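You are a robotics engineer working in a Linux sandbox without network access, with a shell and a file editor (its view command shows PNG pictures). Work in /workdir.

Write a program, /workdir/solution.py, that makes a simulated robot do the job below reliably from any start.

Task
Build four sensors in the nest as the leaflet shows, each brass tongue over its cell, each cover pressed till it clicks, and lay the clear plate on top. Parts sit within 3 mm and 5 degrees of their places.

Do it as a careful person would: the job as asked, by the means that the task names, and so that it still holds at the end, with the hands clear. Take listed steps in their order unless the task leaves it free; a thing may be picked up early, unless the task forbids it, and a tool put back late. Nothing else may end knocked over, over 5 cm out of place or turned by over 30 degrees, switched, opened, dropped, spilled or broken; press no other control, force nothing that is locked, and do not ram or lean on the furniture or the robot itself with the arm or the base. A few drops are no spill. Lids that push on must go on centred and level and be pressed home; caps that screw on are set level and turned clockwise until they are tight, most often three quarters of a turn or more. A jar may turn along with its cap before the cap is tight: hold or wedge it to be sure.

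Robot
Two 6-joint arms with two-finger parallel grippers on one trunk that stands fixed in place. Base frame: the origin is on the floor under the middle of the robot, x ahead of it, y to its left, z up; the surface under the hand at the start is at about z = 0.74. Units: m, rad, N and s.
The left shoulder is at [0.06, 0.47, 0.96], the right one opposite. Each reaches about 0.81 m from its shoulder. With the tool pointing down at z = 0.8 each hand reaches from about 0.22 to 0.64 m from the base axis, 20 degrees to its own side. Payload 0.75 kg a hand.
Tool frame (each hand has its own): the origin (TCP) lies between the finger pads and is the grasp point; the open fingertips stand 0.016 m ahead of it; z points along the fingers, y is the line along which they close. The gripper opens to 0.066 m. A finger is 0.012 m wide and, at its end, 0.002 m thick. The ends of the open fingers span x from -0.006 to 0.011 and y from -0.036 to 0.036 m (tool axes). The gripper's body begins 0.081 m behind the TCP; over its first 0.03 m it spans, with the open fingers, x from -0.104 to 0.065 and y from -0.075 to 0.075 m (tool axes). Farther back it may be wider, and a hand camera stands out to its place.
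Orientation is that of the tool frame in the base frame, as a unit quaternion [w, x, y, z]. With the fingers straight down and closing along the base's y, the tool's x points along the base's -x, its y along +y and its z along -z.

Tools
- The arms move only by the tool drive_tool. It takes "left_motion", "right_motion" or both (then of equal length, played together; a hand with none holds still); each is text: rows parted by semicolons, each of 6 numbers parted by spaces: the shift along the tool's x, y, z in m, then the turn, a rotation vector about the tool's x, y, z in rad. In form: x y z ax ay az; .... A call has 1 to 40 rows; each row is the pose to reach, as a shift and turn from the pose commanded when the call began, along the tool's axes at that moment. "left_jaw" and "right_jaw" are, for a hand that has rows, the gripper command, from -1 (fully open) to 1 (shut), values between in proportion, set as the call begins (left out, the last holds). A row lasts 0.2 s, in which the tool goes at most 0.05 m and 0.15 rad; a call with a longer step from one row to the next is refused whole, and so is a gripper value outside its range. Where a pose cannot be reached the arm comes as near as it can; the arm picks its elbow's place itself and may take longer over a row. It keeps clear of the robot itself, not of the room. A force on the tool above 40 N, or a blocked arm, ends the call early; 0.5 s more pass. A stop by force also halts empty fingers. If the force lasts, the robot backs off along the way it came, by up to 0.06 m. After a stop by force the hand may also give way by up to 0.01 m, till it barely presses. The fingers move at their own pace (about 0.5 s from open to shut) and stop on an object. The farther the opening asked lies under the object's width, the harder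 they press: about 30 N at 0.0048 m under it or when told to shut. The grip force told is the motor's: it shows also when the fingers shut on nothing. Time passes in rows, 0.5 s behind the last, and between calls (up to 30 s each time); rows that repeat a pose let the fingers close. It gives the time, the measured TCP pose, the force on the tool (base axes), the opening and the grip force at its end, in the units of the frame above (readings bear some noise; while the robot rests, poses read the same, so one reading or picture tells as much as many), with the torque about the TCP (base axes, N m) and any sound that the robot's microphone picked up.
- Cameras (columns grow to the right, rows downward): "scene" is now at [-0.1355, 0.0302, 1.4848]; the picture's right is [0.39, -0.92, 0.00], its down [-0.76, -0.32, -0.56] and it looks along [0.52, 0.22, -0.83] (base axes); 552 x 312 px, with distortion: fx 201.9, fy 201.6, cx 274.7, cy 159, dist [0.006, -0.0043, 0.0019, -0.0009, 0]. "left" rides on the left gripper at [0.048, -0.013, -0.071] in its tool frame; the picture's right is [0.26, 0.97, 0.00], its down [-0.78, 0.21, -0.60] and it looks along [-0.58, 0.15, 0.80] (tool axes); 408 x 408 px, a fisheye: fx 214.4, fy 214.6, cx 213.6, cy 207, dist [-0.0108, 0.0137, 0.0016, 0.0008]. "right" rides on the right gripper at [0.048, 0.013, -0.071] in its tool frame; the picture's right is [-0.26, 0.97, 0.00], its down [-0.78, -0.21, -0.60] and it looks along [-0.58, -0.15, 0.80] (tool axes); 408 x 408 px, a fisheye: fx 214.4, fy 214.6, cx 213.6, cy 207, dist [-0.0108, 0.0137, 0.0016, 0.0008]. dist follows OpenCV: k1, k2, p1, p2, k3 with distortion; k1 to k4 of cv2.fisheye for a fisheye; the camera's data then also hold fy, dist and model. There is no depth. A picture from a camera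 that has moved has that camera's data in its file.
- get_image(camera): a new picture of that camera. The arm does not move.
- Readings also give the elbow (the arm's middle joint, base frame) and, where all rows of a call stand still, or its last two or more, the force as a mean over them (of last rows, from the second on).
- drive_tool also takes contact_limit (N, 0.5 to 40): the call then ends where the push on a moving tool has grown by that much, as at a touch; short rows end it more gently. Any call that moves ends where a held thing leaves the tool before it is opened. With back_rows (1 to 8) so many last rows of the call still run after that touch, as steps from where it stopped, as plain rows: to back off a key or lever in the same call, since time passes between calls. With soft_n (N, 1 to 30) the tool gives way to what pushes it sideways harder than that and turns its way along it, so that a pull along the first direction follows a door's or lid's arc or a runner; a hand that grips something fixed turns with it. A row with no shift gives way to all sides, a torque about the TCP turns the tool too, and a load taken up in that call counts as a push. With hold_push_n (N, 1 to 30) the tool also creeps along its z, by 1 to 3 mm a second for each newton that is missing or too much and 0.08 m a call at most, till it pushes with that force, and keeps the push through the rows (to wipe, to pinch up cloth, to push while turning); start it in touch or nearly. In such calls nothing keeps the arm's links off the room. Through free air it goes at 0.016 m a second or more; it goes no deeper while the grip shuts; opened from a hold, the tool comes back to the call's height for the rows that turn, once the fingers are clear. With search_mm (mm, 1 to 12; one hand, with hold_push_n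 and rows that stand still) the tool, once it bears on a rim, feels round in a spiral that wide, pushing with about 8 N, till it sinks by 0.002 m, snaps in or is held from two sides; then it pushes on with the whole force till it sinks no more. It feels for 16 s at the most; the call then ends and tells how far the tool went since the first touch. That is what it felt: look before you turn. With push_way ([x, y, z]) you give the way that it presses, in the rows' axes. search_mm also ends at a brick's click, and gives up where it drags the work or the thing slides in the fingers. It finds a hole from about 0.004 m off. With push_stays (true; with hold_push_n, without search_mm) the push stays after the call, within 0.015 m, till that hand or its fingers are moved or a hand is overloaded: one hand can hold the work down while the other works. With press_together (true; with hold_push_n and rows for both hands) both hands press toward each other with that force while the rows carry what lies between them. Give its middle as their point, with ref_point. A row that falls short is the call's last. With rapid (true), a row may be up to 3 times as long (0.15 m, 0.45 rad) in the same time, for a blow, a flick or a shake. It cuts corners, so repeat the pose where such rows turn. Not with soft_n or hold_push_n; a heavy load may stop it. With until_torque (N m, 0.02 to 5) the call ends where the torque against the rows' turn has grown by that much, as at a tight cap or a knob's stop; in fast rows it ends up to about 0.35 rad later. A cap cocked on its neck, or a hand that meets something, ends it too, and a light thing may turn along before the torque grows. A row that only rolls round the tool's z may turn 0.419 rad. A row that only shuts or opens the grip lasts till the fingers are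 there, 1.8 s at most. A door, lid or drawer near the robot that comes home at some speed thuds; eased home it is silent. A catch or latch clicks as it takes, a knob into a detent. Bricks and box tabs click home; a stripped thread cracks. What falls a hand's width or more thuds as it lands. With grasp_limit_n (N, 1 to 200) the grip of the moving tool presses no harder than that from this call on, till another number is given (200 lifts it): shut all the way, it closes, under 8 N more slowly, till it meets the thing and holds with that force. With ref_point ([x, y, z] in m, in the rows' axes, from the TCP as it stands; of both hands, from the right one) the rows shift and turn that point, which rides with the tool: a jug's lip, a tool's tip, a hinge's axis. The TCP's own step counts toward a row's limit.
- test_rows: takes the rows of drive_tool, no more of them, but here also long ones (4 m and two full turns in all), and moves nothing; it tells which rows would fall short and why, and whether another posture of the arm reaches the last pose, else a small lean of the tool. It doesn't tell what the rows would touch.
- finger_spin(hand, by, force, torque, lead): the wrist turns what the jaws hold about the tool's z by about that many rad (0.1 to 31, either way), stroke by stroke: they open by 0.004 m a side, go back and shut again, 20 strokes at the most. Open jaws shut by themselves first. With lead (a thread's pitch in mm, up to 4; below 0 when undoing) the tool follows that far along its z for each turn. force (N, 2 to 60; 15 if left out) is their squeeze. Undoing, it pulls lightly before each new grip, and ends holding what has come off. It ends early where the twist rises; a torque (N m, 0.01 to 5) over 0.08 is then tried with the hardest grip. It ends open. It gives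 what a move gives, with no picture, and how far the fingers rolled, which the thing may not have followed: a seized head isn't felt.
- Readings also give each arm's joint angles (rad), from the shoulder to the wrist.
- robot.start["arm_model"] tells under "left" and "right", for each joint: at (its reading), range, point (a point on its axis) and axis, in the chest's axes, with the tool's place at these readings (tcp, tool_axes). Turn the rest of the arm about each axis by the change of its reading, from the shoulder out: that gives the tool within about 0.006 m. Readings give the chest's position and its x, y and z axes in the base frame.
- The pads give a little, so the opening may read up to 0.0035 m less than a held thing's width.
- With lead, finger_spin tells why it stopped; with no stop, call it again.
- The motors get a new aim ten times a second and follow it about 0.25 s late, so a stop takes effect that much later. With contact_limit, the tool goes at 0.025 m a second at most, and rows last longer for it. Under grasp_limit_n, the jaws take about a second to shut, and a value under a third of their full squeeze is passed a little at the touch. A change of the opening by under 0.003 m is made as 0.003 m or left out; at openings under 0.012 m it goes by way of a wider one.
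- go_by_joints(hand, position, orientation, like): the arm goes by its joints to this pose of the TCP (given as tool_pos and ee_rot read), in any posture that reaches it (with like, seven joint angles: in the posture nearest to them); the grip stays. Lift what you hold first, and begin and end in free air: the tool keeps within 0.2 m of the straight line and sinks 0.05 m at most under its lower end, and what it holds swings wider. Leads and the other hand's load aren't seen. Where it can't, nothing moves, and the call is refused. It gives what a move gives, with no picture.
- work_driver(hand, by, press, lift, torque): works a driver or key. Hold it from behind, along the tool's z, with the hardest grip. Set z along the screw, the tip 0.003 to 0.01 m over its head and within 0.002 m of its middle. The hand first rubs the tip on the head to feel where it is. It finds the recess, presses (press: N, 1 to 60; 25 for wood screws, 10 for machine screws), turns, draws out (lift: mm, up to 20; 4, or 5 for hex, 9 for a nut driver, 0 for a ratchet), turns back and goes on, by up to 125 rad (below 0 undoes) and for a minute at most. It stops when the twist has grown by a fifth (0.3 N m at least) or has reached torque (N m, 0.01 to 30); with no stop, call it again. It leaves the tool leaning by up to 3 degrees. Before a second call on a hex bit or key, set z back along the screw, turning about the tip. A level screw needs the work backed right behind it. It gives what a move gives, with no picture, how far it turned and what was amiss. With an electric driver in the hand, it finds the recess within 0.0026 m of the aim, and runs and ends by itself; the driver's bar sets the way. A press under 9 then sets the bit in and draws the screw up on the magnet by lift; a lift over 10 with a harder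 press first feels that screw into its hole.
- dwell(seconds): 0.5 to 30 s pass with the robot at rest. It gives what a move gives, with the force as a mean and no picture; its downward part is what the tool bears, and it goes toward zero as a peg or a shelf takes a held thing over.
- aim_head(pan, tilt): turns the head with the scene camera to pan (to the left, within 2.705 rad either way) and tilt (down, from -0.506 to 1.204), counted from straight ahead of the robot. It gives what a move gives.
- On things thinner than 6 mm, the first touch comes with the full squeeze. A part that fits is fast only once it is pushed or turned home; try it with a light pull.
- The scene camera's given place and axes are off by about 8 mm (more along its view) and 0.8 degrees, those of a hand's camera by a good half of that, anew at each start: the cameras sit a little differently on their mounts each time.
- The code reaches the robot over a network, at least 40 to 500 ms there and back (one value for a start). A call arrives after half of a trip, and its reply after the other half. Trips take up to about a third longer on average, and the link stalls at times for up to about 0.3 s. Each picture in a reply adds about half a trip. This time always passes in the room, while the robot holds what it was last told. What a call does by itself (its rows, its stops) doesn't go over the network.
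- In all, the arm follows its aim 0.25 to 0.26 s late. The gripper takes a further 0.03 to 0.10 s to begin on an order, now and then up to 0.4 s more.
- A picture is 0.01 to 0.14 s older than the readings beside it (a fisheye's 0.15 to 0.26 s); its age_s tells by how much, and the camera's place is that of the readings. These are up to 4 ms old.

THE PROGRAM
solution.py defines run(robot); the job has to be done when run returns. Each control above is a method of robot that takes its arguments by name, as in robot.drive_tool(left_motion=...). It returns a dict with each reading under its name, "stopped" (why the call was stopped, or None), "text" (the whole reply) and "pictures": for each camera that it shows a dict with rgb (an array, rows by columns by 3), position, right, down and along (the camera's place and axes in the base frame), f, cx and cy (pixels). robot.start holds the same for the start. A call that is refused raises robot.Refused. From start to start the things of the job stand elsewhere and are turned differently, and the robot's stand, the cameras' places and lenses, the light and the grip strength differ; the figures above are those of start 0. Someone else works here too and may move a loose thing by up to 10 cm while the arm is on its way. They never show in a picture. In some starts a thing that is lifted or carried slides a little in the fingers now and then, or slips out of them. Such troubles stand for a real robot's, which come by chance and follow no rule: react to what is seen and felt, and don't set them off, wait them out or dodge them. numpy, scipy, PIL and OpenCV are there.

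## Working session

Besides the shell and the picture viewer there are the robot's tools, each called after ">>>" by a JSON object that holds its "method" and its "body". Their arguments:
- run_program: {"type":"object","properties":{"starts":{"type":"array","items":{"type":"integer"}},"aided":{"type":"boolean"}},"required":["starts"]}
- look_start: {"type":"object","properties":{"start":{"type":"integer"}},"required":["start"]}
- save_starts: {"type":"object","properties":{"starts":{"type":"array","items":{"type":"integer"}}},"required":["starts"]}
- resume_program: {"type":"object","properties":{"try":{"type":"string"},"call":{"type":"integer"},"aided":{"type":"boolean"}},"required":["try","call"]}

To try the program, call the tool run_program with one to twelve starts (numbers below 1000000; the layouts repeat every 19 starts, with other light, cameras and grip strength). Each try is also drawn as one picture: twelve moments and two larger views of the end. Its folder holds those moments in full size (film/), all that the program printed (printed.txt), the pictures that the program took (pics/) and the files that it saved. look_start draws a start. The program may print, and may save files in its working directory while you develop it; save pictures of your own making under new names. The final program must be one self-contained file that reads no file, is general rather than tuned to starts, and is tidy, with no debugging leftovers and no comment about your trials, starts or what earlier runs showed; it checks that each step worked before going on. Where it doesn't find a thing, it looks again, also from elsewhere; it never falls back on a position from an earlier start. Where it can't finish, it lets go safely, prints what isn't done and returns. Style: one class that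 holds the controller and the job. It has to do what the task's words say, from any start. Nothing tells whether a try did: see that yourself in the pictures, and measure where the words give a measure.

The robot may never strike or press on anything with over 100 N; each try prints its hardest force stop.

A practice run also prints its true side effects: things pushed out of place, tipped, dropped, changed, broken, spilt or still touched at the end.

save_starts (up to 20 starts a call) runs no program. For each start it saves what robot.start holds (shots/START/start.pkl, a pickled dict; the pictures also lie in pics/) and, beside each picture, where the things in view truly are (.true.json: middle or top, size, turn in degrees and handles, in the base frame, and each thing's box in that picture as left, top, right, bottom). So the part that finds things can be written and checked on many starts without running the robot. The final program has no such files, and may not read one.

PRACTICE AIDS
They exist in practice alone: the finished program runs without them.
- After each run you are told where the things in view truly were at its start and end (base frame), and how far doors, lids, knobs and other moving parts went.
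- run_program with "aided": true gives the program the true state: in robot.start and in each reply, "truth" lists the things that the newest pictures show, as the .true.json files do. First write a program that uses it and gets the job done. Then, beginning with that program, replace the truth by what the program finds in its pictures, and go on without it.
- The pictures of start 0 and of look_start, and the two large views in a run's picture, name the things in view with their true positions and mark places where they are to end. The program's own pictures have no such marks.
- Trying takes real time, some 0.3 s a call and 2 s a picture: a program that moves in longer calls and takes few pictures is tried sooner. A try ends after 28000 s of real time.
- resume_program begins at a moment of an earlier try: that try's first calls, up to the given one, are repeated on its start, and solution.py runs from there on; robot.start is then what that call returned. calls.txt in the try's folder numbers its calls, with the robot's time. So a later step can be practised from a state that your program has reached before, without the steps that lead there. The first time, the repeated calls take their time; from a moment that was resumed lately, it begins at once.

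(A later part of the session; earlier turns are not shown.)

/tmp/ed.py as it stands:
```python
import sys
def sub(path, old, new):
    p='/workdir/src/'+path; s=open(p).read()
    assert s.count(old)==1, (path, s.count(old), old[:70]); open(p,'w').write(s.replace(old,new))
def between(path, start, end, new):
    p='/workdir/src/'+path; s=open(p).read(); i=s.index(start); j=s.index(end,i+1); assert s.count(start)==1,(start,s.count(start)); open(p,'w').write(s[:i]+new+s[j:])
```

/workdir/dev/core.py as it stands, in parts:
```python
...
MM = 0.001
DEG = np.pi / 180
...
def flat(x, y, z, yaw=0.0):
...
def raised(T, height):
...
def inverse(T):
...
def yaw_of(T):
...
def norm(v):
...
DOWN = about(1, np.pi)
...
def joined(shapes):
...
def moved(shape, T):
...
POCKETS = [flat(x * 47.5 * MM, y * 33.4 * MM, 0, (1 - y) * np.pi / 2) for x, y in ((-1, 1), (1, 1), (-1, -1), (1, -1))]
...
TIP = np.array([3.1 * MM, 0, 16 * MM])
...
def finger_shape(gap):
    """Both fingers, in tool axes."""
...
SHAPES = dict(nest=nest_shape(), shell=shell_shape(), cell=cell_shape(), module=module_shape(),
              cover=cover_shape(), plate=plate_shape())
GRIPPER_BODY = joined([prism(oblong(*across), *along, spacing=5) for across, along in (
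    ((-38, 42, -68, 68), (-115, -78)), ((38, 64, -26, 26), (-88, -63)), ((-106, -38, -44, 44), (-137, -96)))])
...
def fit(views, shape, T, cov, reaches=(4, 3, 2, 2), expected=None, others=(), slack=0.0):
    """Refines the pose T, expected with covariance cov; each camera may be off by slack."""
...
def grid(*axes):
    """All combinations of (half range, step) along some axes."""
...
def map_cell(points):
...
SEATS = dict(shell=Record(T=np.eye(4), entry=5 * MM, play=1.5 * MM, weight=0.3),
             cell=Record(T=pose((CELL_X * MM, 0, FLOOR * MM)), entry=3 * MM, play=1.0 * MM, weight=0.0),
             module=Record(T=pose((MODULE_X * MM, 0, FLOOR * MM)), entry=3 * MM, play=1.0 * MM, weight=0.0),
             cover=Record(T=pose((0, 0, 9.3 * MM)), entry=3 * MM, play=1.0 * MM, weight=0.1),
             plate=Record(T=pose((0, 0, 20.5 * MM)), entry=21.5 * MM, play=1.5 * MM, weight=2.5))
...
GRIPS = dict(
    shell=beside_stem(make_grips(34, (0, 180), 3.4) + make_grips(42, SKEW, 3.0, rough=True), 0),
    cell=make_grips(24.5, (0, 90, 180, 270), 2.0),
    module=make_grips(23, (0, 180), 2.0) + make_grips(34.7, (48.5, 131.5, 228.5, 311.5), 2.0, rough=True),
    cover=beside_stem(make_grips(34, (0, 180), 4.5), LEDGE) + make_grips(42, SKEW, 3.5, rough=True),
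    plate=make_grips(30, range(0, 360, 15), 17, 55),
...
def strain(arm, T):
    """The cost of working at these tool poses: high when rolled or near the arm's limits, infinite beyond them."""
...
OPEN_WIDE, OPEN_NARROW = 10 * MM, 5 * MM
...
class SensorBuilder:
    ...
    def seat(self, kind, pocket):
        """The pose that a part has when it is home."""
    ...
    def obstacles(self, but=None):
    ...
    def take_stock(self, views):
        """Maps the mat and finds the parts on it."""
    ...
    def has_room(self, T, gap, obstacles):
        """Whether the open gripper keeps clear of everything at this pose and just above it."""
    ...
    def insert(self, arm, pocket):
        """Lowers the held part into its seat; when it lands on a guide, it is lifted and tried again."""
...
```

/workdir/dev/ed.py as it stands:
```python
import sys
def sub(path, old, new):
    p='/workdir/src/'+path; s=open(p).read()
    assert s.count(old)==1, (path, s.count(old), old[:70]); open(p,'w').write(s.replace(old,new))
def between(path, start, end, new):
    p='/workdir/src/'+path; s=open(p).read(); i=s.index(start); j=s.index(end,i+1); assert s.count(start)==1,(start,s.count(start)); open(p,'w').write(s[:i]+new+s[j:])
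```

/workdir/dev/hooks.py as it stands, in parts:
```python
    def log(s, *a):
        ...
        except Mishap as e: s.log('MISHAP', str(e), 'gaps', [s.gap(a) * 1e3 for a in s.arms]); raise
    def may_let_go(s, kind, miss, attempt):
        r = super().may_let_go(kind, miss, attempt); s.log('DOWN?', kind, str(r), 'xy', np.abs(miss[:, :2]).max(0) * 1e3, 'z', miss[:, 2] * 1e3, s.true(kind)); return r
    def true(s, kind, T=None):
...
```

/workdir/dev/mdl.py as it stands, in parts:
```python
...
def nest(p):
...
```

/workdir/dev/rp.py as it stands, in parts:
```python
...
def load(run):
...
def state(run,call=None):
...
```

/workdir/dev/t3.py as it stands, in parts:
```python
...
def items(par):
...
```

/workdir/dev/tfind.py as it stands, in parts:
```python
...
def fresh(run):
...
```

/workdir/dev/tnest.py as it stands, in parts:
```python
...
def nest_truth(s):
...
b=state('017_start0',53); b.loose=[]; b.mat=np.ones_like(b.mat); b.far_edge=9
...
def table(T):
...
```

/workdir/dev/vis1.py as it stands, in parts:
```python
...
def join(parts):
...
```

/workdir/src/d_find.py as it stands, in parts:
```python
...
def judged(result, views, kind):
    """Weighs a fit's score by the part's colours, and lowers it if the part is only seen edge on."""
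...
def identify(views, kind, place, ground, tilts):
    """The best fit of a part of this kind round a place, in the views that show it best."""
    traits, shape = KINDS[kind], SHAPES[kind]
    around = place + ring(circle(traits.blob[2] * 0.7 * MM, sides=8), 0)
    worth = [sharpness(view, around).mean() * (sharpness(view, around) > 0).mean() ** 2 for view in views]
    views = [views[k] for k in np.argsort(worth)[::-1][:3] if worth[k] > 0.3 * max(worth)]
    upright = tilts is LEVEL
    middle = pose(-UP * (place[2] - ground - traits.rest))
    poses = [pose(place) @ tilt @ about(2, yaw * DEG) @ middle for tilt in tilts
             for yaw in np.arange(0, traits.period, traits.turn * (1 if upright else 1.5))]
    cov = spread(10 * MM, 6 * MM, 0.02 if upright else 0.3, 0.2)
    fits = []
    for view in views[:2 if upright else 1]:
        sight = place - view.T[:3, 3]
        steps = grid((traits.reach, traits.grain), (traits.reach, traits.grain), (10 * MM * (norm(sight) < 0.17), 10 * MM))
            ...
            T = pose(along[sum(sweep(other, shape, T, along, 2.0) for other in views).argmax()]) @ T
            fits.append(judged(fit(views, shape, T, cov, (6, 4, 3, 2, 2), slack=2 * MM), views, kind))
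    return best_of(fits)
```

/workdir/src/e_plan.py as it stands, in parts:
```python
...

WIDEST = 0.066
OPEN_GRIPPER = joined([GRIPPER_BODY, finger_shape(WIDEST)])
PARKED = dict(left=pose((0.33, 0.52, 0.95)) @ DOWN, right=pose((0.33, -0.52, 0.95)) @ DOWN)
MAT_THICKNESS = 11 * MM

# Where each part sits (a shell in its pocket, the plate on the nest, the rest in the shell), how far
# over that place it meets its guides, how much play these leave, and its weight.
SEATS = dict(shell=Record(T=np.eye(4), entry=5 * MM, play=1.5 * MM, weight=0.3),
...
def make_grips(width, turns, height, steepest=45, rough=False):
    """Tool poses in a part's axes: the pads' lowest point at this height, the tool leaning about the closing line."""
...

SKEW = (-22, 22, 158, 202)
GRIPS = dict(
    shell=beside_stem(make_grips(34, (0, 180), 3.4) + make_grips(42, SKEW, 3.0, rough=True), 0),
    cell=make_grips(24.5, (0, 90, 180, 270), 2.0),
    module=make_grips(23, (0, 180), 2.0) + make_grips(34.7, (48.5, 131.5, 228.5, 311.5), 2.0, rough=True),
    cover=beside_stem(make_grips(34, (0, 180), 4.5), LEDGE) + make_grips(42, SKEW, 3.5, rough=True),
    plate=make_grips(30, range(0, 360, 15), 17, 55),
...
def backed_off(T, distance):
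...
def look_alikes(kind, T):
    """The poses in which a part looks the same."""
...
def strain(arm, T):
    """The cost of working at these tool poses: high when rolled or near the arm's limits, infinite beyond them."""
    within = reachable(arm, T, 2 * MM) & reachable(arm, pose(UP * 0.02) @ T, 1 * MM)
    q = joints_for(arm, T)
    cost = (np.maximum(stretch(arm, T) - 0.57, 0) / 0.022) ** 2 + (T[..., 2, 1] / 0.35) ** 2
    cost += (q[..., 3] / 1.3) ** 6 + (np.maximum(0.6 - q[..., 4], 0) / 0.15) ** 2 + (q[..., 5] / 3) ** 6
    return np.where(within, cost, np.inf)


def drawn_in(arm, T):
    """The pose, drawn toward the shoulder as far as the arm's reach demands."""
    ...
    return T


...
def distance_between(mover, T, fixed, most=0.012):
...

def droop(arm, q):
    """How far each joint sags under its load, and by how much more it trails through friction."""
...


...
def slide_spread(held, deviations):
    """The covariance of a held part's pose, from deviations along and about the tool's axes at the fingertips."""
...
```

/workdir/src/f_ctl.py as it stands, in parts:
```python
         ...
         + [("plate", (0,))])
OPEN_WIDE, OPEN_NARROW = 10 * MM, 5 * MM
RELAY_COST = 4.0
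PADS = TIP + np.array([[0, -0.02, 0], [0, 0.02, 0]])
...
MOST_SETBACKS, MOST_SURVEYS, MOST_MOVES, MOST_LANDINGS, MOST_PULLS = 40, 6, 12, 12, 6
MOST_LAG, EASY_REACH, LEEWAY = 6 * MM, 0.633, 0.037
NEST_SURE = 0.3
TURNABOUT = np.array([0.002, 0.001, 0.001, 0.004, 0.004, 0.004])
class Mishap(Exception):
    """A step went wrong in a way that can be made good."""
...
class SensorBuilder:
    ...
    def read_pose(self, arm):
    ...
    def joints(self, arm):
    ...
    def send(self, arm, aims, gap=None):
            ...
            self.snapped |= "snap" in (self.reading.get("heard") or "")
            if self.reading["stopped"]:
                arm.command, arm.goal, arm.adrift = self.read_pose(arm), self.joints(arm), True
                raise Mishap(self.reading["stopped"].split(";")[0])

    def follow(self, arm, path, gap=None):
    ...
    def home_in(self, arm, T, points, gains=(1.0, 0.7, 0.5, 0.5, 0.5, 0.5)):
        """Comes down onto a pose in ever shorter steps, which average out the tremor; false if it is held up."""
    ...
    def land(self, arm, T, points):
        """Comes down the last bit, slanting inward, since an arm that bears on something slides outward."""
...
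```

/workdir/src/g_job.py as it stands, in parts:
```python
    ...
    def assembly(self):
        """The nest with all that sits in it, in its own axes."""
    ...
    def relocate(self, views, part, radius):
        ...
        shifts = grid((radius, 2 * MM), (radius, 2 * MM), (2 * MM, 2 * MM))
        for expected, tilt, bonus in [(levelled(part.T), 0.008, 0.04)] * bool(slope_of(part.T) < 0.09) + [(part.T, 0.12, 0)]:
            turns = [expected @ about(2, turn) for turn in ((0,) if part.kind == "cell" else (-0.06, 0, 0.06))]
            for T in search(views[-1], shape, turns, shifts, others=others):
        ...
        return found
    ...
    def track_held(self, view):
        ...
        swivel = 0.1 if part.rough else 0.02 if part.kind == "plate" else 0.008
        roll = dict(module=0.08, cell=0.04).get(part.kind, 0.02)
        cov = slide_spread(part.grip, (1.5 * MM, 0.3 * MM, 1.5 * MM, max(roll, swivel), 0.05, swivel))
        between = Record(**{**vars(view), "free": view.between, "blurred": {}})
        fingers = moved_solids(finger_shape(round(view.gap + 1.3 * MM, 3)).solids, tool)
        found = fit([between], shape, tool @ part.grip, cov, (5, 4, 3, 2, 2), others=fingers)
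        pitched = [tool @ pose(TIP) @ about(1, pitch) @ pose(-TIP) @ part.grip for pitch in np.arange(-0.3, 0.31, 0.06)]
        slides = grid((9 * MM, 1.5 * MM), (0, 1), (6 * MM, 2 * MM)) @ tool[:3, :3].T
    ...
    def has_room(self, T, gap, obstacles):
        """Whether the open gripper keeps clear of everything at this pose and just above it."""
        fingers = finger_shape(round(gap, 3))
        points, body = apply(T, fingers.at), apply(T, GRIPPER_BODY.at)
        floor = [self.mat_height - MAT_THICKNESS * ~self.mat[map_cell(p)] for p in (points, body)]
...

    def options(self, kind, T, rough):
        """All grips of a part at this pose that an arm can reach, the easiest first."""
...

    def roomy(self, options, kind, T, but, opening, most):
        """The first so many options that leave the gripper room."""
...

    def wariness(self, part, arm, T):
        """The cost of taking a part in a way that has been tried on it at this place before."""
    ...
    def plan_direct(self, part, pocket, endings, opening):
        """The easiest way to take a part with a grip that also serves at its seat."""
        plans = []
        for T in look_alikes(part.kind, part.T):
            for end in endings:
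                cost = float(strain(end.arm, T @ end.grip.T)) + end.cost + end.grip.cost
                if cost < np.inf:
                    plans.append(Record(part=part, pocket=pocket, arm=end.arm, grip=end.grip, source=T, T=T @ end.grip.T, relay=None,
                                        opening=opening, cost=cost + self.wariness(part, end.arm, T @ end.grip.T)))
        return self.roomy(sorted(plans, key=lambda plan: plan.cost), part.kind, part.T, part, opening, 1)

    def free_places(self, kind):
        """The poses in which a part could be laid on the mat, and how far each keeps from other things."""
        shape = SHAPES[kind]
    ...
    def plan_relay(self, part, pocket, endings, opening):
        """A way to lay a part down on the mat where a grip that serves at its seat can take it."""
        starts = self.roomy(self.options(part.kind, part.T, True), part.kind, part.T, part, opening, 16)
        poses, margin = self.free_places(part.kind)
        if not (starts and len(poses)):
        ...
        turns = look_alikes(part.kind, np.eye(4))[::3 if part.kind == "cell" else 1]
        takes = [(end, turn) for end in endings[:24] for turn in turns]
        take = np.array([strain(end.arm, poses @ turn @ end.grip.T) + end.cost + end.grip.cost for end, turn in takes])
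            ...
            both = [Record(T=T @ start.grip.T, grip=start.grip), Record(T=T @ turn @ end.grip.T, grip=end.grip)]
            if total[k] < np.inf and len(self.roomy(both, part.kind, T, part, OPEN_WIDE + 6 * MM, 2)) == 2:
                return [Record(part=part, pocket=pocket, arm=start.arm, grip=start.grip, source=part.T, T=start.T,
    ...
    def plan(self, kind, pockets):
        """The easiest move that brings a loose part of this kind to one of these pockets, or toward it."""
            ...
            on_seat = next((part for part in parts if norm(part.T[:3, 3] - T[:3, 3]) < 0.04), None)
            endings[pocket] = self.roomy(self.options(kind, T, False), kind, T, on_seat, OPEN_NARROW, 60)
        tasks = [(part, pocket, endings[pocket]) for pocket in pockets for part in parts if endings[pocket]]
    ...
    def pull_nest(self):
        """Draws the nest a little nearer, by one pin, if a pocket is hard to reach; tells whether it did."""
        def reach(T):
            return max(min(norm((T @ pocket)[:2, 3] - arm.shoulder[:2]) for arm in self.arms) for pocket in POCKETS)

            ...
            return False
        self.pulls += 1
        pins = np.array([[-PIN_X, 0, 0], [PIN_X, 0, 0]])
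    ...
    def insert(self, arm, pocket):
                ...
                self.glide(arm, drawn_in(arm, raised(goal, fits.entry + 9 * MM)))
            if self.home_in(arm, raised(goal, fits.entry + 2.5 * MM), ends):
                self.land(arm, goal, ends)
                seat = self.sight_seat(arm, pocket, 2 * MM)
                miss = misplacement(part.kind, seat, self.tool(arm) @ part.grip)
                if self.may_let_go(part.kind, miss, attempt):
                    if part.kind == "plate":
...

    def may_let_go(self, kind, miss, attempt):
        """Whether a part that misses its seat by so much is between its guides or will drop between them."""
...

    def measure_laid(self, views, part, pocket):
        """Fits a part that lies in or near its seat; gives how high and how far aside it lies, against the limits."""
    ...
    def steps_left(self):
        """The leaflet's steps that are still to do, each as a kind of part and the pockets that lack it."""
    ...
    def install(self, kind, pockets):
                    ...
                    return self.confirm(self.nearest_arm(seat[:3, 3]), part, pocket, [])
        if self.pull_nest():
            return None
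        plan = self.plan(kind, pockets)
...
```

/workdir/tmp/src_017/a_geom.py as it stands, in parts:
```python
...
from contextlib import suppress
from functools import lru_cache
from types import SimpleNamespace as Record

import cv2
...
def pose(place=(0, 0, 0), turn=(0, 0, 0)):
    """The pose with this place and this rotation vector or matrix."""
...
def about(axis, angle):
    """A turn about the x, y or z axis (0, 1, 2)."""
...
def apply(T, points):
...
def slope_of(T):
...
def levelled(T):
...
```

```bash
cd /workdir; cat > tmp/t10.py <<'E'
import sys; sys.path.insert(0,'/workdir/dev')
from tnest import *
b.nest.T=flat(.45,0,.765,0); b.mat_height=.751; G={}; t0=time.time()
for kind in ('shell','cell','module','cover'):
    for p in range(4):
        b.sensors=[{'shell':P} if kind!='shell' or k!=p else {} for k,P in enumerate(POCKETS)]
        S=raised(b.seat(kind,p),min(SEATS[kind].entry*.6,3*MM)); ob=joined([b.obstacles(),moved(SHAPES[kind],S)])
        g=[g for g in GRIPS[kind] if not g.rough and b.has_room(S@g.T,g.width+OPEN_NARROW,ob)]
        G[kind,p]=(np.array([inverse(b.nest.T)@S@x.T for x in g]),np.array([x.cost for x in g]))
        if p<2: print(kind,p,len(g),[(int(round(yaw_of(x.T@inverse(DOWN))/DEG)),int(round(np.arcsin(x.T[2,0])/DEG))) for x in g][::1 if kind in('shell','cover') else 100])
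print(time.time()-t0)
def hard(T): return {k:min((strain(a,T@v[0])+v[1]).min() for a in b.arms) for k,v in G.items()}
for s in range(19):
    T=nest_truth(s); h=hard(T); k=max(h,key=h.get); print(s,T[:2,3],int(yaw_of(T)/DEG),k,'%.1f'%h[k],end=' | ' if s%3<2 else '\n')
print()
for yaw in (-100,-90,-80,-70):
  print('yaw',yaw)
  for x in (.515,.505,.495,.485,.475):
    print('%.3f'%x,' '.join('%5.1f'%max(hard(flat(x,y,.765,yaw*DEG)).values()) for y in np.arange(-.06,.081,.01)))
E
python3 tmp/t10.py
```

```text
shell 0 46 [(0, 30), (0, 25), (0, 20), (0, 20), (0, 15), (0, 15), (0, 10), (0, 10), (0, 5), (0, 5), (0, 0), (0, 0), (0, -5), (0, -5), (0, -10), (0, -10), (0, -15), (0, -15), (0, -20), (0, -20), (0, -25), (0, -25), (180, 20), (180, 20), (180, 15), (180, 15), (180, 10), (180, 10), (180, 5), (180, 5), (180, 0), (180, 0), (180, -5), (180, -5), (180, -10), (180, -10), (180, -15), (180, -15), (180, -20), (180, -20), (180, -25), (180, -25), (180, -30), (180, -35), (180, -40), (180, -45)]
shell 1 46 [(0, 20), (0, 20), (0, 15), (0, 15), (0, 10), (0, 10), (0, 5), (0, 5), (0, 0), (0, 0), (0, -5), (0, -5), (0, -10), (0, -10), (0, -15), (0, -15), (0, -20), (0, -20), (0, -25), (0, -25), (0, -30), (0, -35), (0, -40), (0, -45), (180, 30), (180, 25), (180, 20), (180, 20), (180, 15), (180, 15), (180, 10), (180, 10), (180, 5), (180, 5), (180, 0), (180, 0), (180, -5), (180, -5), (180, -10), (180, -10), (180, -15), (180, -15), (180, -20), (180, -20), (180, -25), (180, -25)]
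cell 0 62 [(0, 35)]
cell 1 73 [(0, 45)]
module 0 35 [(0, 35)]
module 1 32 [(0, 30)]
cover 0 67 [(0, 40), (0, 35), (0, 35), (0, 30), (0, 30), (0, 25), (0, 25), (0, 20), (0, 20), (0, 15), (0, 15), (0, 10), (0, 10), (0, 5), (0, 5), (0, 0), (0, 0), (0, -5), (0, -5), (0, -10), (0, -10), (0, -15), (0, -15), (0, -20), (0, -20), (0, -25), (0, -25), (0, -30), (0, -30), (0, -35), (0, -35), (0, -40), (0, -40), (180, 40), (180, 35), (180, 30), (180, 30), (180, 25), (180, 25), (180, 20), (180, 20), (180, 15), (180, 15), (180, 10), (180, 10), (180, 5), (180, 5), (180, 0), (180, 0), (180, -5), (180, -5), (180, -10), (180, -10), (180, -15), (180, -15), (180, -20), (180, -20), (180, -25), (180, -25), (180, -30), (180, -30), (180, -35), (180, -35), (180, -40), (180, -40), (180, -45), (180, -45)]
cover 1 67 [(0, 40), (0, 35), (0, 30), (0, 30), (0, 25), (0, 25), (0, 20), (0, 20), (0, 15), (0, 15), (0, 10), (0, 10), (0, 5), (0, 5), (0, 0), (0, 0), (0, -5), (0, -5), (0, -10), (0, -10), (0, -15), (0, -15), (0, -20), (0, -20), (0, -25), (0, -25), (0, -30), (0, -30), (0, -35), (0, -35), (0, -40), (0, -40), (0, -45), (0, -45), (180, 40), (180, 35), (180, 35), (180, 30), (180, 30), (180, 25), (180, 25), (180, 20), (180, 20), (180, 15), (180, 15), (180, 10), (180, 10), (180, 5), (180, 5), (180, 0), (180, 0), (180, -5), (180, -5), (180, -10), (180, -10), (180, -15), (180, -15), (180, -20), (180, -20), (180, -25), (180, -25), (180, -30), (180, -30), (180, -35), (180, -35), (180, -40), (180, -40)]
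4.200883388519287
0 [0.457 0.038] -88 ('shell', 1) 0.8 | 1 [0.471 0.002] 175 ('shell', 2) 0.8 | 2 [ 0.423 -0.016] -90 ('shell', 0) 0.5
3 [0.465 0.04 ] -90 ('shell', 1) 0.8 | 4 [0.463 0.036] -90 ('shell', 1) 0.8 | 5 [0.458 0.002] -88 ('shell', 0) 0.5
6 [0.515 0.04 ] -90 ('shell', 1) inf | 7 [0.445 0.029] 14 ('shell', 3) 0.9 | 8 [ 0.515 -0.01 ] -90 ('shell', 0) 2.9
9 [ 0.397 -0.091] 177 ('shell', 2) 0.5 | 10 [ 0.515 -0.11 ] -90 ('shell', 0) 0.9 | 11 [0.445 0.018] -3 ('shell', 3) 0.7
12 [0.449 0.075] 92 ('shell', 2) 0.6 | 13 [ 0.46  -0.121] -90 ('shell', 0) 0.5 | 14 [ 0.46  -0.064] -91 ('shell', 0) 0.7
15 [ 0.462 -0.037] -91 ('shell', 0) 0.8 | 16 [ 0.457 -0.057] -90 ('shell', 0) 0.7 | 17 [0.465 0.04 ] -90 ('shell', 1) 0.8
18 [ 0.438 -0.066] 95 ('shell', 3) 0.5 | 
yaw -100
0.515   8.7   5.8   6.0   8.6  12.2   inf   inf   inf   inf   inf   inf   2.9   inf   inf   inf
0.505   1.3   5.5   3.5   1.6   6.1   8.7  12.3   inf   inf   1.4   1.2   1.6   2.8  12.4   1.6
0.495   1.0   1.3   1.2   1.3   1.5   6.0   8.7   2.8   1.2   0.9   0.9   1.1   1.5   1.4   1.2
0.485   0.9   1.0   1.1   1.2   1.2   1.5   1.4   1.0   0.8   0.7   0.9   0.9   1.1   1.1   0.9
0.475   0.8   0.9   1.0   1.1   1.2   1.2   0.9   0.7   0.7   0.7   0.7   0.9   0.9   0.9   0.8
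yaw -90
0.515   inf   inf   inf   inf   inf   2.9   1.5   2.9   inf   inf   inf   inf   inf   inf   8.7
0.505   inf   6.0   8.7   inf   2.7   1.3   1.0   1.3   2.7   inf   8.7   6.0   8.7   8.6   1.2
0.495   5.7   3.6   1.6   1.6   1.2   0.9   0.8   0.9   1.2   1.6   1.6   1.3   1.4   1.1   0.9
0.485   1.1   1.1   1.2   1.1   0.8   0.7   0.6   0.7   0.8   1.1   1.2   1.1   1.0   0.9   0.8
0.475   0.9   1.0   1.0   0.8   0.8   0.6   0.6   0.6   0.8   0.8   1.0   1.0   0.9   0.8   0.7
yaw -80
0.515   inf   2.9   2.9   inf   inf   inf   inf   inf   inf   inf   inf  12.1   8.6   1.4   1.1
0.505   2.8   1.6   1.2   1.4   inf   inf   inf   inf   inf   inf  12.1   8.5   1.2   1.0   1.0
0.495   1.5   1.1   0.9   0.9   1.2   2.8   8.7   6.0  12.2  12.0   1.5   1.2   1.0   0.9   0.8
0.485   1.1   0.9   0.9   0.7   0.8   1.0   1.4   1.5   1.3   1.4   1.1   1.0   0.9   0.8   0.8
0.475   0.9   0.9   0.7   0.7   0.7   0.7   0.9   1.2   1.2   1.1   1.0   0.9   0.8   0.8   0.7
yaw -70
0.515   inf   inf   inf   inf   inf   inf   inf   inf   inf  12.0   8.6   1.5   1.2   1.1   1.1
0.505   inf   inf   inf   inf   inf   inf   inf   inf  12.0   8.5   1.4   1.2   1.1   1.0   0.9
0.495   1.5   inf   inf   inf   inf   inf  12.1  12.0   8.4   1.4   1.1   1.1   1.0   0.9   0.9
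0.485   1.0   1.2   3.0   inf   inf  12.1  12.0   8.4   1.3   1.1   1.1   1.0   1.0   0.9   0.8
0.475   0.9   0.9   1.0   1.4   1.7   8.7   1.7   1.3   1.2   1.1   1.0   1.0   0.9   0.8   0.8
```

```bash
cd /workdir; grep -E "PLAN|HELDUP|MISHAP|relocate|SEEK|FOUND" runs/018_start4/log.txt | awk '$1>770 && $1<830' | cut -c1-130; grep -E "PLAN|HELDUP|MISHAP|relocate|SEEK|FOUND" runs/018_start10/log.txt | grep -B2 -A4 MISHAP | cut -c1-130; cat > dev/drift.py <<'E'
"""python3 dev/drift.py 'RUN*': loose things that changed place between truth readings while not near a gripper"""
import sys,os; sys.path.insert(0,'/workdir/dev')
from rp import *
for d in sorted(glob.glob('/workdir/runs/'+sys.argv[1])):
    run=os.path.basename(d); tape,_=load(run); last={}; out=[]
    for k,(n,kw,r) in enumerate(tape):
        for t in r.get('truth') or []:
            if k==0 and t['tilt']>5: out.append('%s(%d,%d)y%d t%d'%(t['name'].split()[1],*np.array(t['centre'][:2])*1e3,t['yaw'],t['tilt'])); last[len(last)]=[t['name'],np.array(t['centre']),t['tilt'],len(out)-1]
            for e in last.values():
                if e[0]==t['name'] and norm(e[1]-t['centre'])<.015 and abs(e[2]-t['tilt'])>4 and t['centre'][2]<.77:
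                    out[e[3]]+=' >%d:t%d'%(k,t['tilt']); e[1],e[2]=np.array(t['centre']),t['tilt']
    print(run[4:],'; '.join(out))
E
python3 dev/drift.py '01[78]*'
```

```text
 772 PLAN cover 3 right relay   lean -9 cost 7.9 [ 457.2 -376.3  743.4] slope 28
 776 relocate cover 0.70 [   0.9   -5.3    2.8 -114.1   13.5   64.9]
 776 MISHAP the cover needs another grip gaps [65.8 43.5]
 776 PLAN cover 3 right relay   lean -4 cost 7.5 [ 457.7 -382.3  743.4] slope 21
 780 MISHAP a cover is not where it was gaps [65.8 43.5]
 780 SEEK cover [ 457.7 -382.3  743.4]
 789 FOUND cover [ 367.7 -415.3  735.5] yaw 168 slope 0
 789 PLAN cover 3 right relay   lean -4 cost 6.1 [ 367.7 -415.3  735.5] slope 0
 792 relocate cover 0.71 [-1.8 -1.1  1.1 -2.1 -5.7 -3.6]
 794 relocate cover 0.69 [-0.1 -0.1  0.7  1.2 -4.1 -1.3]
 807 PLAN cover 3 left    lean -14 cost 0.7 [339.7 -90.6 749.9] slope 0
 813 relocate cover 0.77 [-0.3 -0.4 -0.7  0.0  0.3  1.7]
 815 relocate cover 0.77 [-0.1 -0.2  0.3 -0.9 -2.4  0.1]
 191 PLAN shell 2 left relay   lean -4 cost 6.2 [394.5 200.6 749.3] slope 0
 197 relocate shell 0.58 [1.1 3.0 0.9 4.9 7.7 0.6]
 199 MISHAP a shell is not where it was gaps [43.8 65.8]
 199 SEEK shell [397.5 199.5 750.1]
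 208 FOUND shell [451.3 187.2 749.2] yaw -91 slope 0
 208 PLAN shell 2 left relay   lean 0 cost 6.4 [498.6  89.7 748.2] slope 0
 211 relocate shell 0.58 [ 1.4 -0.8  1.3  1.4  3.7  0.6]
start0 
start1 module(303,-207)y-179 t57 >258:t52; cover(521,-354)y-180 t25
start2 
start3 module(298,97)y138 t33; module(469,-368)y23 t39 >534:t34
start4 shell(306,-60)y-93 t26; shell(447,453)y69 t14
start6 shell(376,434)y-170 t21
start10 
start11 shell(422,441)y86 t17
start13 shell(331,295)y64 t15
start3 module(298,97)y138 t33; module(469,-368)y23 t39 >415:t34 >436:t21 >446:t0
start4 shell(306,-60)y-93 t26; shell(447,453)y69 t14
start5 
start6 shell(376,434)y-170 t21
start7 module(291,-162)y-88 t38 >634:t21; shell(474,453)y63 t18
start8 module(403,-419)y32 t38; cover(505,-419)y3 t25
start9 shell(342,376)y12 t23
```

```bash
cd /workdir; cp -r src tmp/src_018
python3 - <<'E'
import sys; sys.path.insert(0,'dev')
from ed import *
# --- grips
sub('e_plan.py','''SKEW = (-22, 22, 158, 202)
''','''def beside_tongue(grips):
    return [Record(**{**vars(grip), "T": pose((0, side * 10.5 * MM, 0)) @ grip.T, "cost": grip.cost + 1})
            for grip in grips for side in (-1, 1)]


SKEW = (-22, 22, 158, 202)
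''')
sub('e_plan.py','''    module=make_grips(23, (0, 180), 2.0) + make_grips(34.7, (48.5, 131.5, 228.5, 311.5), 2.0, rough=True),
''','''    module=(make_grips(23, (0, 180), 2.0) + make_grips(34.7, (48.5, 131.5, 228.5, 311.5), 2.0, rough=True)
            + beside_tongue(make_grips(26.5, (90, 270), 2.0, 10, rough=True))),
''')
sub('e_plan.py','''    cost += (q[..., 3] / 1.3) ** 6 + (np.maximum(0.6 - q[..., 4], 0) / 0.15) ** 2 + (q[..., 5] / 3) ** 6
    return np.where(within, cost, np.inf)
''','''    cost += (q[..., 3] / 1.3) ** 6 + (np.maximum(0.6 - q[..., 4], 0) / 0.15) ** 2 + (q[..., 5] / 3) ** 6
    corners = T[..., :3, :3] @ BODY_CORNERS.T + T[..., :3, 3:]
    off_trunk = (corners[..., 0, :] - TRUNK_FRONT + np.maximum(corners[..., 2, :] - TRUNK_TOP, 0)).min(-1)
    return np.where(within & (off_trunk > 0), cost + (np.maximum(0.035 - off_trunk, 0) / 0.008) ** 2, np.inf)
''')
sub('e_plan.py','''high when rolled or near the arm's limits, infinite beyond them."""''','''high when rolled or near the arm's limits or the trunk."""''')
sub('e_plan.py','''MAT_THICKNESS = 11 * MM
''','''MAT_THICKNESS = 11 * MM
TRUNK_FRONT, TRUNK_TOP = 0.162, 0.86
BODY_CORNERS = np.vstack([solid.corners - (0, 0, back) for solid in GRIPPER_BODY.solids for back in (0, 0.04)])
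''')
sub('e_plan.py','''def droop(arm, q):''','''def keeps_clear(T, gap, obstacles):
    """Whether the open gripper keeps clear of the obstacles at this pose and just above it."""
    return all(distance_between(finger_shape(round(gap, 3)), S, obstacles) > 0.5 * MM
               and distance_between(GRIPPER_BODY, S, obstacles) > 7 * MM for S in (T, backed_off(T, 5 * MM)))


@lru_cache
def shell_placings(pocket):
    """The tool poses, in the nest's axes, that can set a shell in a pocket beside the other three, and their costs."""
    full = joined([SHAPES["nest"]] + [moved(SHAPES["shell"], other) for other in POCKETS])
    placings = [(raised(POCKETS[pocket], 3 * MM) @ grip.T, grip) for grip in GRIPS["shell"] if not grip.rough]
    placings = [(T, grip.cost) for T, grip in placings if keeps_clear(T, grip.width + OPEN_NARROW, full)]
    return tuple(map(np.array, zip(*placings)))


def hardship(arms, nests, doubt):
    """For each pose of the nest, known to within a doubt, the cost of working in its least handy pocket."""
    errors = [flat(doubt, 0, 0, turn * doubt * 10) for turn in (-1, 1)]
    nests = np.array([[pose(error[:3, 3]) @ T @ about(2, yaw_of(error)) for error in errors] for T in nests])
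    costs = [np.min([strain(arm, nests[:, :, None] @ tools) + extra for arm in arms], (0, 3))
             for tools, extra in map(shell_placings, range(len(POCKETS)))]
    return np.minimum(np.max(costs, (0, 2)), 100)


def droop(arm, q):''')
sub('e_plan.py','''    errors = [flat(doubt, 0, 0, turn * doubt * 10) for turn in (-1, 1)]
    nests = np.array([[pose(error[:3, 3]) @ T @ about(2, yaw_of(error)) for error in errors] for T in nests])
''','''    nests = np.array([[pose((doubt, 0, 0)) @ T @ about(2, way * doubt * 10) for way in (-1, 1)] for T in nests])
''')
sub('e_plan.py','''WIDEST = 0.066
''','''WIDEST, OPEN_WIDE, OPEN_NARROW = 66 * MM, 10 * MM, 5 * MM
''')
sub('f_ctl.py','''OPEN_WIDE, OPEN_NARROW = 10 * MM, 5 * MM
''','')
sub('f_ctl.py','''MOST_LAG, EASY_REACH, LEEWAY = 6 * MM, 0.633, 0.037
''','''MOST_LAG, LEEWAY, HANDY = 6 * MM, 37 * MM, 2.0
''')
sub('f_ctl.py','''            if self.reading["stopped"]:
                arm.command, arm.goal, arm.adrift = self.read_pose(arm), self.joints(arm), True
                raise Mishap(self.reading["stopped"].split(";")[0])
''','''            if trouble := self.reading["stopped"] or next((key for key in self.reading if "out of reach" in key), None):
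                arm.command, arm.goal, arm.adrift = self.read_pose(arm), self.joints(arm), True
                raise Mishap(trouble.split(";")[0])
''')
# --- planning
between('g_job.py','''        fingers = finger_shape(round(gap, 3))
        points, body''','''    def options(''','''        points, body = apply(T, finger_shape(round(gap, 3)).at), apply(T, GRIPPER_BODY.at)
        floor = [self.mat_height - MAT_THICKNESS * ~self.mat[map_cell(p)] for p in (points, body)]
        if (points[:, 2] - floor[0]).min() < -3 * MM or (body[:, 2] - floor[1]).min() < 10 * MM:
            return False
        return (body[:, 0] - 0.4 * (body[:, 2] - self.mat_height)).max() < self.far_edge and keeps_clear(T, gap, obstacles)

''')
sub('g_job.py','''Whether the open gripper keeps clear of everything at this pose and just above it."""
        points''','''Whether the open gripper keeps clear of the bench, the leaflet and the obstacles."""
        points''')
between('g_job.py','''    def roomy(''','''    def wariness(''','''    def roomy(self, options, kind, T, but, opening):
        """Those of these grips on a part that leave the gripper room."""
        obstacles = joined([self.obstacles(but), moved(SHAPES[kind], T)])
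        return (option for option in options if self.has_room(option.T, option.grip.width + opening, obstacles))

''')
between('g_job.py','''        plans = []
        for T in look_alikes''','''    def free_places(''','''        plans = []
        for end in endings:
            sources = np.array(look_alikes(part.kind, part.T))
            for source, cost in zip(sources, strain(end.arm, sources @ end.grip.T) + end.cost + end.grip.cost):
                if cost < np.inf:
                    T = source @ end.grip.T
                    plans.append(Record(part=part, pocket=pocket, arm=end.arm, grip=end.grip, source=source, T=T, relay=None,
                                        opening=opening, cost=cost + self.wariness(part, end.arm, T)))
        return list(islice(self.roomy(sorted(plans, key=lambda plan: plan.cost), part.kind, part.T, part, opening), 1))

''')
sub('g_job.py','''        starts = self.roomy(self.options(part.kind, part.T, True), part.kind, part.T, part, opening, 16)
''','''        starts = assorted(list(self.roomy(self.options(part.kind, part.T, True), part.kind, part.T, part, opening)), 24)
''')
sub('g_job.py','''for end in endings[:24] for turn in turns]''','''for end in assorted(endings, 48 // len(turns)) for turn in turns]''')
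sub('g_job.py','''            if total[k] < np.inf and len(self.roomy(both, part.kind, T, part, OPEN_WIDE + 6 * MM, 2)) == 2:''',
'''            if total[k] < np.inf and len(list(self.roomy(both, part.kind, T, part, OPEN_WIDE + 6 * MM))) == 2:''')
sub('g_job.py','''self.roomy(self.options(kind, T, False), kind, T, on_seat, OPEN_NARROW, 60)''','''list(self.roomy(self.options(kind, T, False), kind, T, on_seat, OPEN_NARROW))''')
sub('e_plan.py','''def drawn_in(arm, T):''','''def assorted(ranked, count):
    """So many of a ranked list: the first ones, and ever fewer of the later ones."""
    ranks = np.geomspace(count / 2, max(len(ranked), count) + count / 2 - 1, count) - count / 2
    return [ranked[k] for k in np.unique(np.maximum(np.round(ranks).astype(int), np.arange(count))) if k < len(ranked)]


def drawn_in(arm, T):''')
sub('a_geom.py','''from functools import lru_cache
''','''from functools import lru_cache
from itertools import islice
''')
between('g_job.py','''        def reach(T):
            return max(min''','''        self.pulls += 1''','''        now = hardship(self.arms, [self.nest.T], 2 * MM)[0]
        if now < HANDY or self.pulls >= MOST_PULLS:
            return False
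        if self.nest_home is None or norm(self.nest.T[:3, 3] - self.nest_home[:3, 3]) > 0.06:
            self.nest_home = self.nest.T
        shifts = grid((0.04, 4 * MM), (0.06, 6 * MM), (0, 1)) - (0.04, 0, 0)
        goals = [pose(shift) @ self.nest_home for shift in shifts]
        costs = hardship(self.arms, goals, 8 * MM) + 5 * norm(shifts) + 20 * (norm(shifts) > LEEWAY)
        goal = goals[costs.argmin()]
        if costs.min() > now:
            return False
''')
sub('g_job.py','''        if self.pull_nest():
''','''        if kind != "plate" and self.pull_nest():
''')
# --- cell pitch
sub('g_job.py','''        roll = dict(module=0.08, cell=0.04).get(part.kind, 0.02)
        cov = slide_spread(part.grip, (1.5 * MM, 0.3 * MM, 1.5 * MM, max(roll, swivel), 0.05, swivel))
''','''        roll, pitch, swing = dict(module=(0.08, 0.05, 0.3), cell=(0.03, 0.015, 0)).get(part.kind, (0.02, 0.05, 0.3))
        cov = slide_spread(part.grip, (1.5 * MM, 0.3 * MM, 1.5 * MM, max(roll, swivel), pitch, swivel))
''')
sub('g_job.py','''about(1, pitch) @ pose(-TIP) @ part.grip for pitch in np.arange(-0.3, 0.31, 0.06)]''','''about(1, angle) @ pose(-TIP) @ part.grip for angle in grid((swing, 0.06))[:, 0]]''')
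sub('g_job.py','''        for expected, tilt, bonus in [(levelled(part.T), 0.008, 0.04)] * bool(slope_of(part.T) < 0.09) + [(part.T, 0.12, 0)]:
''','''        level = [(levelled(part.T), 0.008, 0.12 if part.kind == "cell" else 0.04)] if slope_of(part.T) < 0.09 else []
        for expected, tilt, bonus in level + [(part.T, 0.12, 0)]:
''')
# --- landing
sub('g_job.py','''            if self.home_in(arm, raised(goal, fits.entry + 2.5 * MM), ends):
                self.land(arm, goal, ends)
''','''            perch = self.perch(arm, goal)
            if self.home_in(arm, raised(goal, max(fits.entry + 2.5 * MM, perch + 1.5 * MM)), ends):
                self.land(arm, raised(goal, max(perch - 2 * MM, 0)), ends)
''')
sub('g_job.py','''                if self.may_let_go(part.kind, miss, attempt):''','''                if self.may_let_go(part.kind, miss, perch, attempt):''')
between('g_job.py','''    def may_let_go(''','''    def measure_laid(''','''    def perch(self, arm, T):
        """How far above a tool pose the fingers may come to rest on the nest or on what sits in it."""
        fingers, around = finger_shape(round(arm.held.width, 3)), moved(self.assembly(), self.nest.T)
        heights = np.arange(0, 6 * MM, 0.5 * MM)
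        return next((h for h in heights if distance_between(fingers, raised(T, h), around) > 0.6 * MM), heights[-1])

    def may_let_go(self, kind, miss, perch, attempt):
        """Whether a part that misses its seat by so much is between its guides or will drop between them."""
        fits, high = SEATS[kind], miss[:, 2].mean()
        if kind == "plate":
            return miss[:, 2].max() < fits.entry - 4 * MM
        allowed = 0.7 + 0.03 * attempt + 0.6 * max(1 - high / (0.55 * fits.entry), 0)
        return high < max(1.3 * fits.entry, perch + 1.5 * MM) + 0.15 * MM * attempt and np.abs(miss[:, :2]).max() < allowed * fits.play

''')
s=open('dev/hooks.py').read()
s=s.replace("def may_let_go(s, kind, miss, attempt):\n        r = super().may_let_go(kind, miss, attempt); s.log('DOWN?', kind, str(r), 'xy', np.abs(miss[:, :2]).max(0) * 1e3, 'z', miss[:, 2] * 1e3, s.true(kind))","def may_let_go(s, kind, miss, perch, attempt):\n        r = super().may_let_go(kind, miss, perch, attempt); s.log('DOWN?', kind, str(r), 'xy', np.abs(miss[:, :2]).max(0) * 1e3, 'z', miss[:, 2] * 1e3, s.true(kind), 'perch %.1f' % (perch * 1e3))")
open('dev/hooks.py','w').write(s)
E
python3 dev/build.py dev/hooks.py; cat > dev/tplan.py <<'E'
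"""python3 dev/tplan.py RUN:CALL ... : replan from a saved state"""
import sys; sys.path.insert(0,'/workdir/dev')
from rp import *
def desc(b,p):
    if not p: return 'NONE'
    s='%s p%d %s %s%s%s turn %d lean %d cost %.1f at %s'%(p.part.kind,p.pocket,p.arm.name,'relay ' if p.relay is not None else '','rough '*p.grip.rough,'narrow '*(p.opening<.007),yaw_of(p.grip.T@inverse(DOWN))/DEG,np.arcsin(p.grip.T[2,0])/DEG,p.cost,np.round(p.part.T[:3,3]*1e3))
    return s+(' -> %s %d'%(np.round(p.relay[:2,3]*1e3),yaw_of(p.relay)/DEG) if p.relay is not None else '')+' minx %.3f'%apply(p.T,GRIPPER_BODY.at)[:,0].min()
if __name__=='__main__':
  for a in sys.argv[1:]:
    run,c=a.split(':'); b=state(run,int(c)); t0=time.time(); p=b.plan(*b.steps_left()[0]); print(a,desc(b,p),'%.1fs'%(time.time()-t0),'hard %.1f'%hardship(b.arms,[b.nest.T],.002)[0])
E
python3 dev/tplan.py 018_start13:9999 018_start9:9999 018_start10:9999 018_start3:717 018_start3:9999 018_start4:146 018_start7:557 018_start7:573 018_start8:158 018_start8:53 018_start6:53 018_start6:708 018_start3:563
```

```text
1877 lines
018_start13:9999 plate p0 left  turn 14 lean 39 cost 2.2 at [565. 148. 764.] minx 0.468 1.2s hard 0.5
018_start9:9999 plate p0 left  turn 150 lean 24 cost 0.7 at [546. 232. 755.] minx 0.488 1.4s hard 0.5
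018_start10:9999 plate p0 left  turn -149 lean 49 cost 5.1 at [629. 152. 755.] minx 0.501 0.8s hard 0.9
018_start3:717 module p3 right relay rough  turn 90 lean 9 cost 9.7 at [ 472. -375.  735.] -> [ 340. -110.] -100 minx 0.404 1.2s hard 0.8
018_start3:9999 module p3 right relay rough  turn 90 lean 9 cost 9.7 at [ 471. -376.  736.] -> [ 340. -110.] -100 minx 0.402 1.1s hard 0.8
018_start4:146 shell p2 right relay  turn 180 lean 29 cost 18.3 at [292. -65. 746.] -> [ 370. -160.] 140 minx 0.174 0.9s hard 0.8
018_start7:557 module p2 left relay rough  turn 131 lean 39 cost 10.2 at [ 294. -167.  748.] -> [420. 300.] 160 minx 0.213 1.4s hard 1.0
018_start7:573 module p2 right relay rough  turn 131 lean 24 cost 10.8 at [ 293. -171.  744.] -> [ 350. -120.] -40 minx 0.197 1.3s hard 1.0
018_start8:158 shell p1 left relay  turn 180 lean 39 cost 9.1 at [488. 193. 752.] -> [ 380. -170.] -80 minx 0.417 0.8s hard 1.5
018_start8:53 shell p2 left  turn 0 lean 9 cost 0.5 at [417. 282. 752.] minx 0.385 0.5s hard 2.9
018_start6:53 shell p2 left  turn 0 lean 4 cost 0.5 at [370. 233. 750.] minx 0.302 0.5s hard 100.0
018_start6:708 cover p2 right relay  turn 0 lean 4 cost 6.3 at [ 552. -147.  749.] -> [ 570. -270.] 100 minx 0.428 1.8s hard 1.0
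018_start3:563 cell p3 right relay  turn 0 lean 9 cost 7.8 at [ 510. -150.  749.] -> [340.  10.] -19 minx 0.449 2.7s hard 0.8
```

```bash
cd /workdir; cat > tmp/t11.py <<'E'
import sys; sys.path.insert(0,'/workdir/dev')
from rp import *
for run in ('018_start6','018_start8'):
    b=state(run,53); t0=time.time()
    shifts = grid((0.04, 4 * MM), (0.06, 6 * MM), (0, 1)) - (0.04, 0, 0)
    goals = [pose(shift) @ b.nest.T for shift in shifts]
    costs = hardship(b.arms, goals, 8 * MM) + 5 * norm(shifts) + 20 * (norm(shifts) > LEEWAY)
    print(run,shifts[costs.argmin()],costs.min(),time.time()-t0)
print(assorted(list(range(200)),24),assorted(list(range(30)),24),assorted(list(range(5)),6),assorted([],6))
E
python3 tmp/t11.py; python3 dev/lint.py | tail -20
```

```text
018_start6 [-0.028  0.024  0.   ] 1.2899305818628002 1.656139850616455
018_start8 [-0.032  0.012  0.   ] 0.9455983758315394 0.5655815601348877
[0, 2, 3, 5, 8, 10, 13, 17, 21, 25, 30, 35, 42, 49, 57, 66, 76, 88, 101, 116, 133, 152, 174, 199] [0, 1, 2, 3, 4, 5, 6, 7, 8, 9, 10, 11, 12, 13, 14, 15, 16, 18, 19, 21, 23, 25, 27, 29] [0, 1, 2, 3, 4] []
unused globals ['run']
unknown self. set() unused methods set() unused attrs set()
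long lines [1646, 1658, 1784]
```

>>> {"method": "run_program", "body": {"starts": [12,14,15,16,17,18,3,8,9,10,13,7], "aided": true}}

```text
start 12: the simulator could not run this start; take another

start 14: the simulator could not run this start; take another

start 15: the simulator could not run this start; take another

start 16: the simulator could not run this start; take another

start 17: the simulator could not run this start; take another

start 18: the program did not end by itself; ended at 128 s after 53 calls; force stops 0; side effects: none; picture: runs/021_start18/film.png
truly, at the start (base frame, m): sensor nest middle [0.438, -0.066, 0.779], turned 95.0 degrees; sensor shell middle [0.36, 0.144, 0.763], turned -94.0 degrees; button cell middle [0.44, -0.235, 0.761], turned -90.0 degrees; radio module middle [0.3, -0.114, 0.755], turned -21.0 degrees; sensor shell middle [0.376, 0.365, 0.753], turned 6.0 degrees; button cell middle [0.44, -0.293, 0.761], turned -90.0 degrees; radio module middle [0.367, -0.427, 0.755], turned -86.0 degrees; sensor shell middle [0.46, 0.147, 0.763], turned 75.0 degrees; button cell middle [0.44, -0.351, 0.761], turned -90.0 degrees; radio module middle [0.532, -0.245, 0.755], turned 112.0 degrees; sensor shell middle [0.465, 0.257, 0.763], turned -85.0 degrees; button cell middle [0.44, -0.409, 0.761], turned -90.0 degrees; radio module middle [0.313, -0.284, 0.755], turned 88.0 degrees; weight plate middle [0.575, 0.21, 0.776], turned -90.0 degrees; snap cover middle [0.601, -0.169, 0.757], turned -94.0 degrees; snap cover middle [0.515, -0.375, 0.757], turned -90.0 degrees
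truly, at the end (base frame, m): sensor nest middle [0.438, -0.066, 0.779], turned 95.0 degrees; sensor shell middle [0.36, 0.144, 0.763], turned -94.0 degrees; button cell middle [0.44, -0.235, 0.761], turned -90.0 degrees; radio module middle [0.3, -0.114, 0.755], turned -21.0 degrees; sensor shell middle [0.376, 0.365, 0.753], turned 6.0 degrees; button cell middle [0.44, -0.293, 0.761], turned -90.0 degrees; radio module middle [0.367, -0.427, 0.755], turned -86.0 degrees; sensor shell middle [0.46, 0.147, 0.763], turned 75.0 degrees; button cell middle [0.44, -0.351, 0.761], turned -90.0 degrees; radio module middle [0.532, -0.245, 0.755], turned 112.0 degrees; sensor shell middle [0.465, 0.257, 0.763], turned -85.0 degrees; button cell middle [0.44, -0.409, 0.761], turned -90.0 degrees; radio module middle [0.313, -0.284, 0.755], turned 88.0 degrees; weight plate middle [0.575, 0.21, 0.776], turned -90.0 degrees; snap cover middle [0.601, -0.169, 0.757], turned -94.0 degrees; snap cover middle [0.515, -0.375, 0.757], turned -90.0 degrees

start 3: the simulator could not run this start; take another

start 8: the simulator could not run this start; take another

start 9: the simulator could not run this start; take another

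start 10: the simulator could not run this start; take another

start 13: the simulator could not run this start; take another

start 7: the simulator could not run this start; take another
```

```bash
cd /workdir; free -m; df -h /workdir /tmp | cat; ls runs | tail -5; ls runs/021_start18; cat runs/021_start18/printed.txt | tail; tail -3 runs/021_start18/log.txt; ps aux --sort=-rss | head -5 | cut -c1-150; du -sh runs; cat /sys/fs/cgroup/memory.events 2>/dev/null; cat /sys/fs/cgroup/memory.peak 2>/dev/null; dmesg 2>/dev/null | tail -3
```

```text
               total        used        free      shared  buff/cache   available
Mem:            3984         337        3692          13         156        3646
Swap:              0           0           0
Filesystem      Size  Used Avail Use% Mounted on
/dev/vda        252G  3.7G   78G   5% /
/dev/vda        252G  3.7G   78G   5% /
021_start18
021_start3
021_start7
021_start8
021_start9
calls.txt
film
film.png
log.txt
pics
printed.txt
solution.py
  53 FOUND shell [481.4 139.6 749.6] yaw 74 slope 0
  53 FOUND shell [446.4 253.4 749.3] yaw -85 slope 0
  53 FOUND shell [379.8 340.6 747.9] yaw 5 slope 23
USER       PID %CPU %MEM    VSZ   RSS TTY      STAT START   TIME COMMAND
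root         1  0.4  0.3  66044 13792 ?        S<Ll 14:21   1:13 /process_api --firecracker-init --addr 0.0.0.0:2024 --max-ws-buffer-size 32768 --bloc
agent     5763  0.0  0.1   7112  4188 ?        R    18:54   0:00 ps aux --sort=-rss
agent     5765  0.0  0.0   7696  3380 ?        S    18:54   0:00 cut -c1-150
2.3G	runs
```

```bash
cd /workdir; cat > tmp/t12.py <<'E'
import sys,resource; sys.path.insert(0,'/workdir/dev')
from rp import *
import tfind
def m(t): print(t,resource.getrusage(resource.RUSAGE_SELF).ru_maxrss//1024,'MB',round(time.process_time()))
m('import'); b,V,c=tfind.fresh('018_start5'); b.tape=b.robot=None; m('views %d'%len(V)); b.take_stock(V); m('stock'); b.plan('shell',[0,1,2,3]); m('plan')
E
python3 tmp/t12.py; python3 - <<'E'
import sys; sys.path.insert(0,'dev')
from ed import *
sub('d_find.py','''            fits.append(judged(fit(views, shape, T, cov, (6, 4, 3, 2, 2), slack=2 * MM), views, kind))
''','''            fits.append(judged(fit(views, shape, T, cov, (6, 4, 3, 2, 2), slack=2 * MM), views, kind))
    for view in views:
        view.blurred.clear()
''')
E
python3 dev/build.py dev/hooks.py; python3 tmp/t12.py; du -sh runs/018_start5/*
```

```text
import 99 MB 1
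views 24 326 MB 2
stock 449 MB 54
plan 449 MB 55
1879 lines
import 99 MB 1
views 24 326 MB 2
stock 326 MB 58
plan 326 MB 59
16K	runs/018_start5/calls.txt
2.3M	runs/018_start5/film
1.1M	runs/018_start5/film.png
28K	runs/018_start5/log.txt
35M	runs/018_start5/pics
4.0K	runs/018_start5/printed.txt
96K	runs/018_start5/solution.py
44M	runs/018_start5/tape.pkl
```

```bash
cd /workdir; rm -rf runs/021_* runs/01[0-6]_*/pics runs/017_*/pics runs/018_*/pics; ls runs | wc -l
```

```text
42
```

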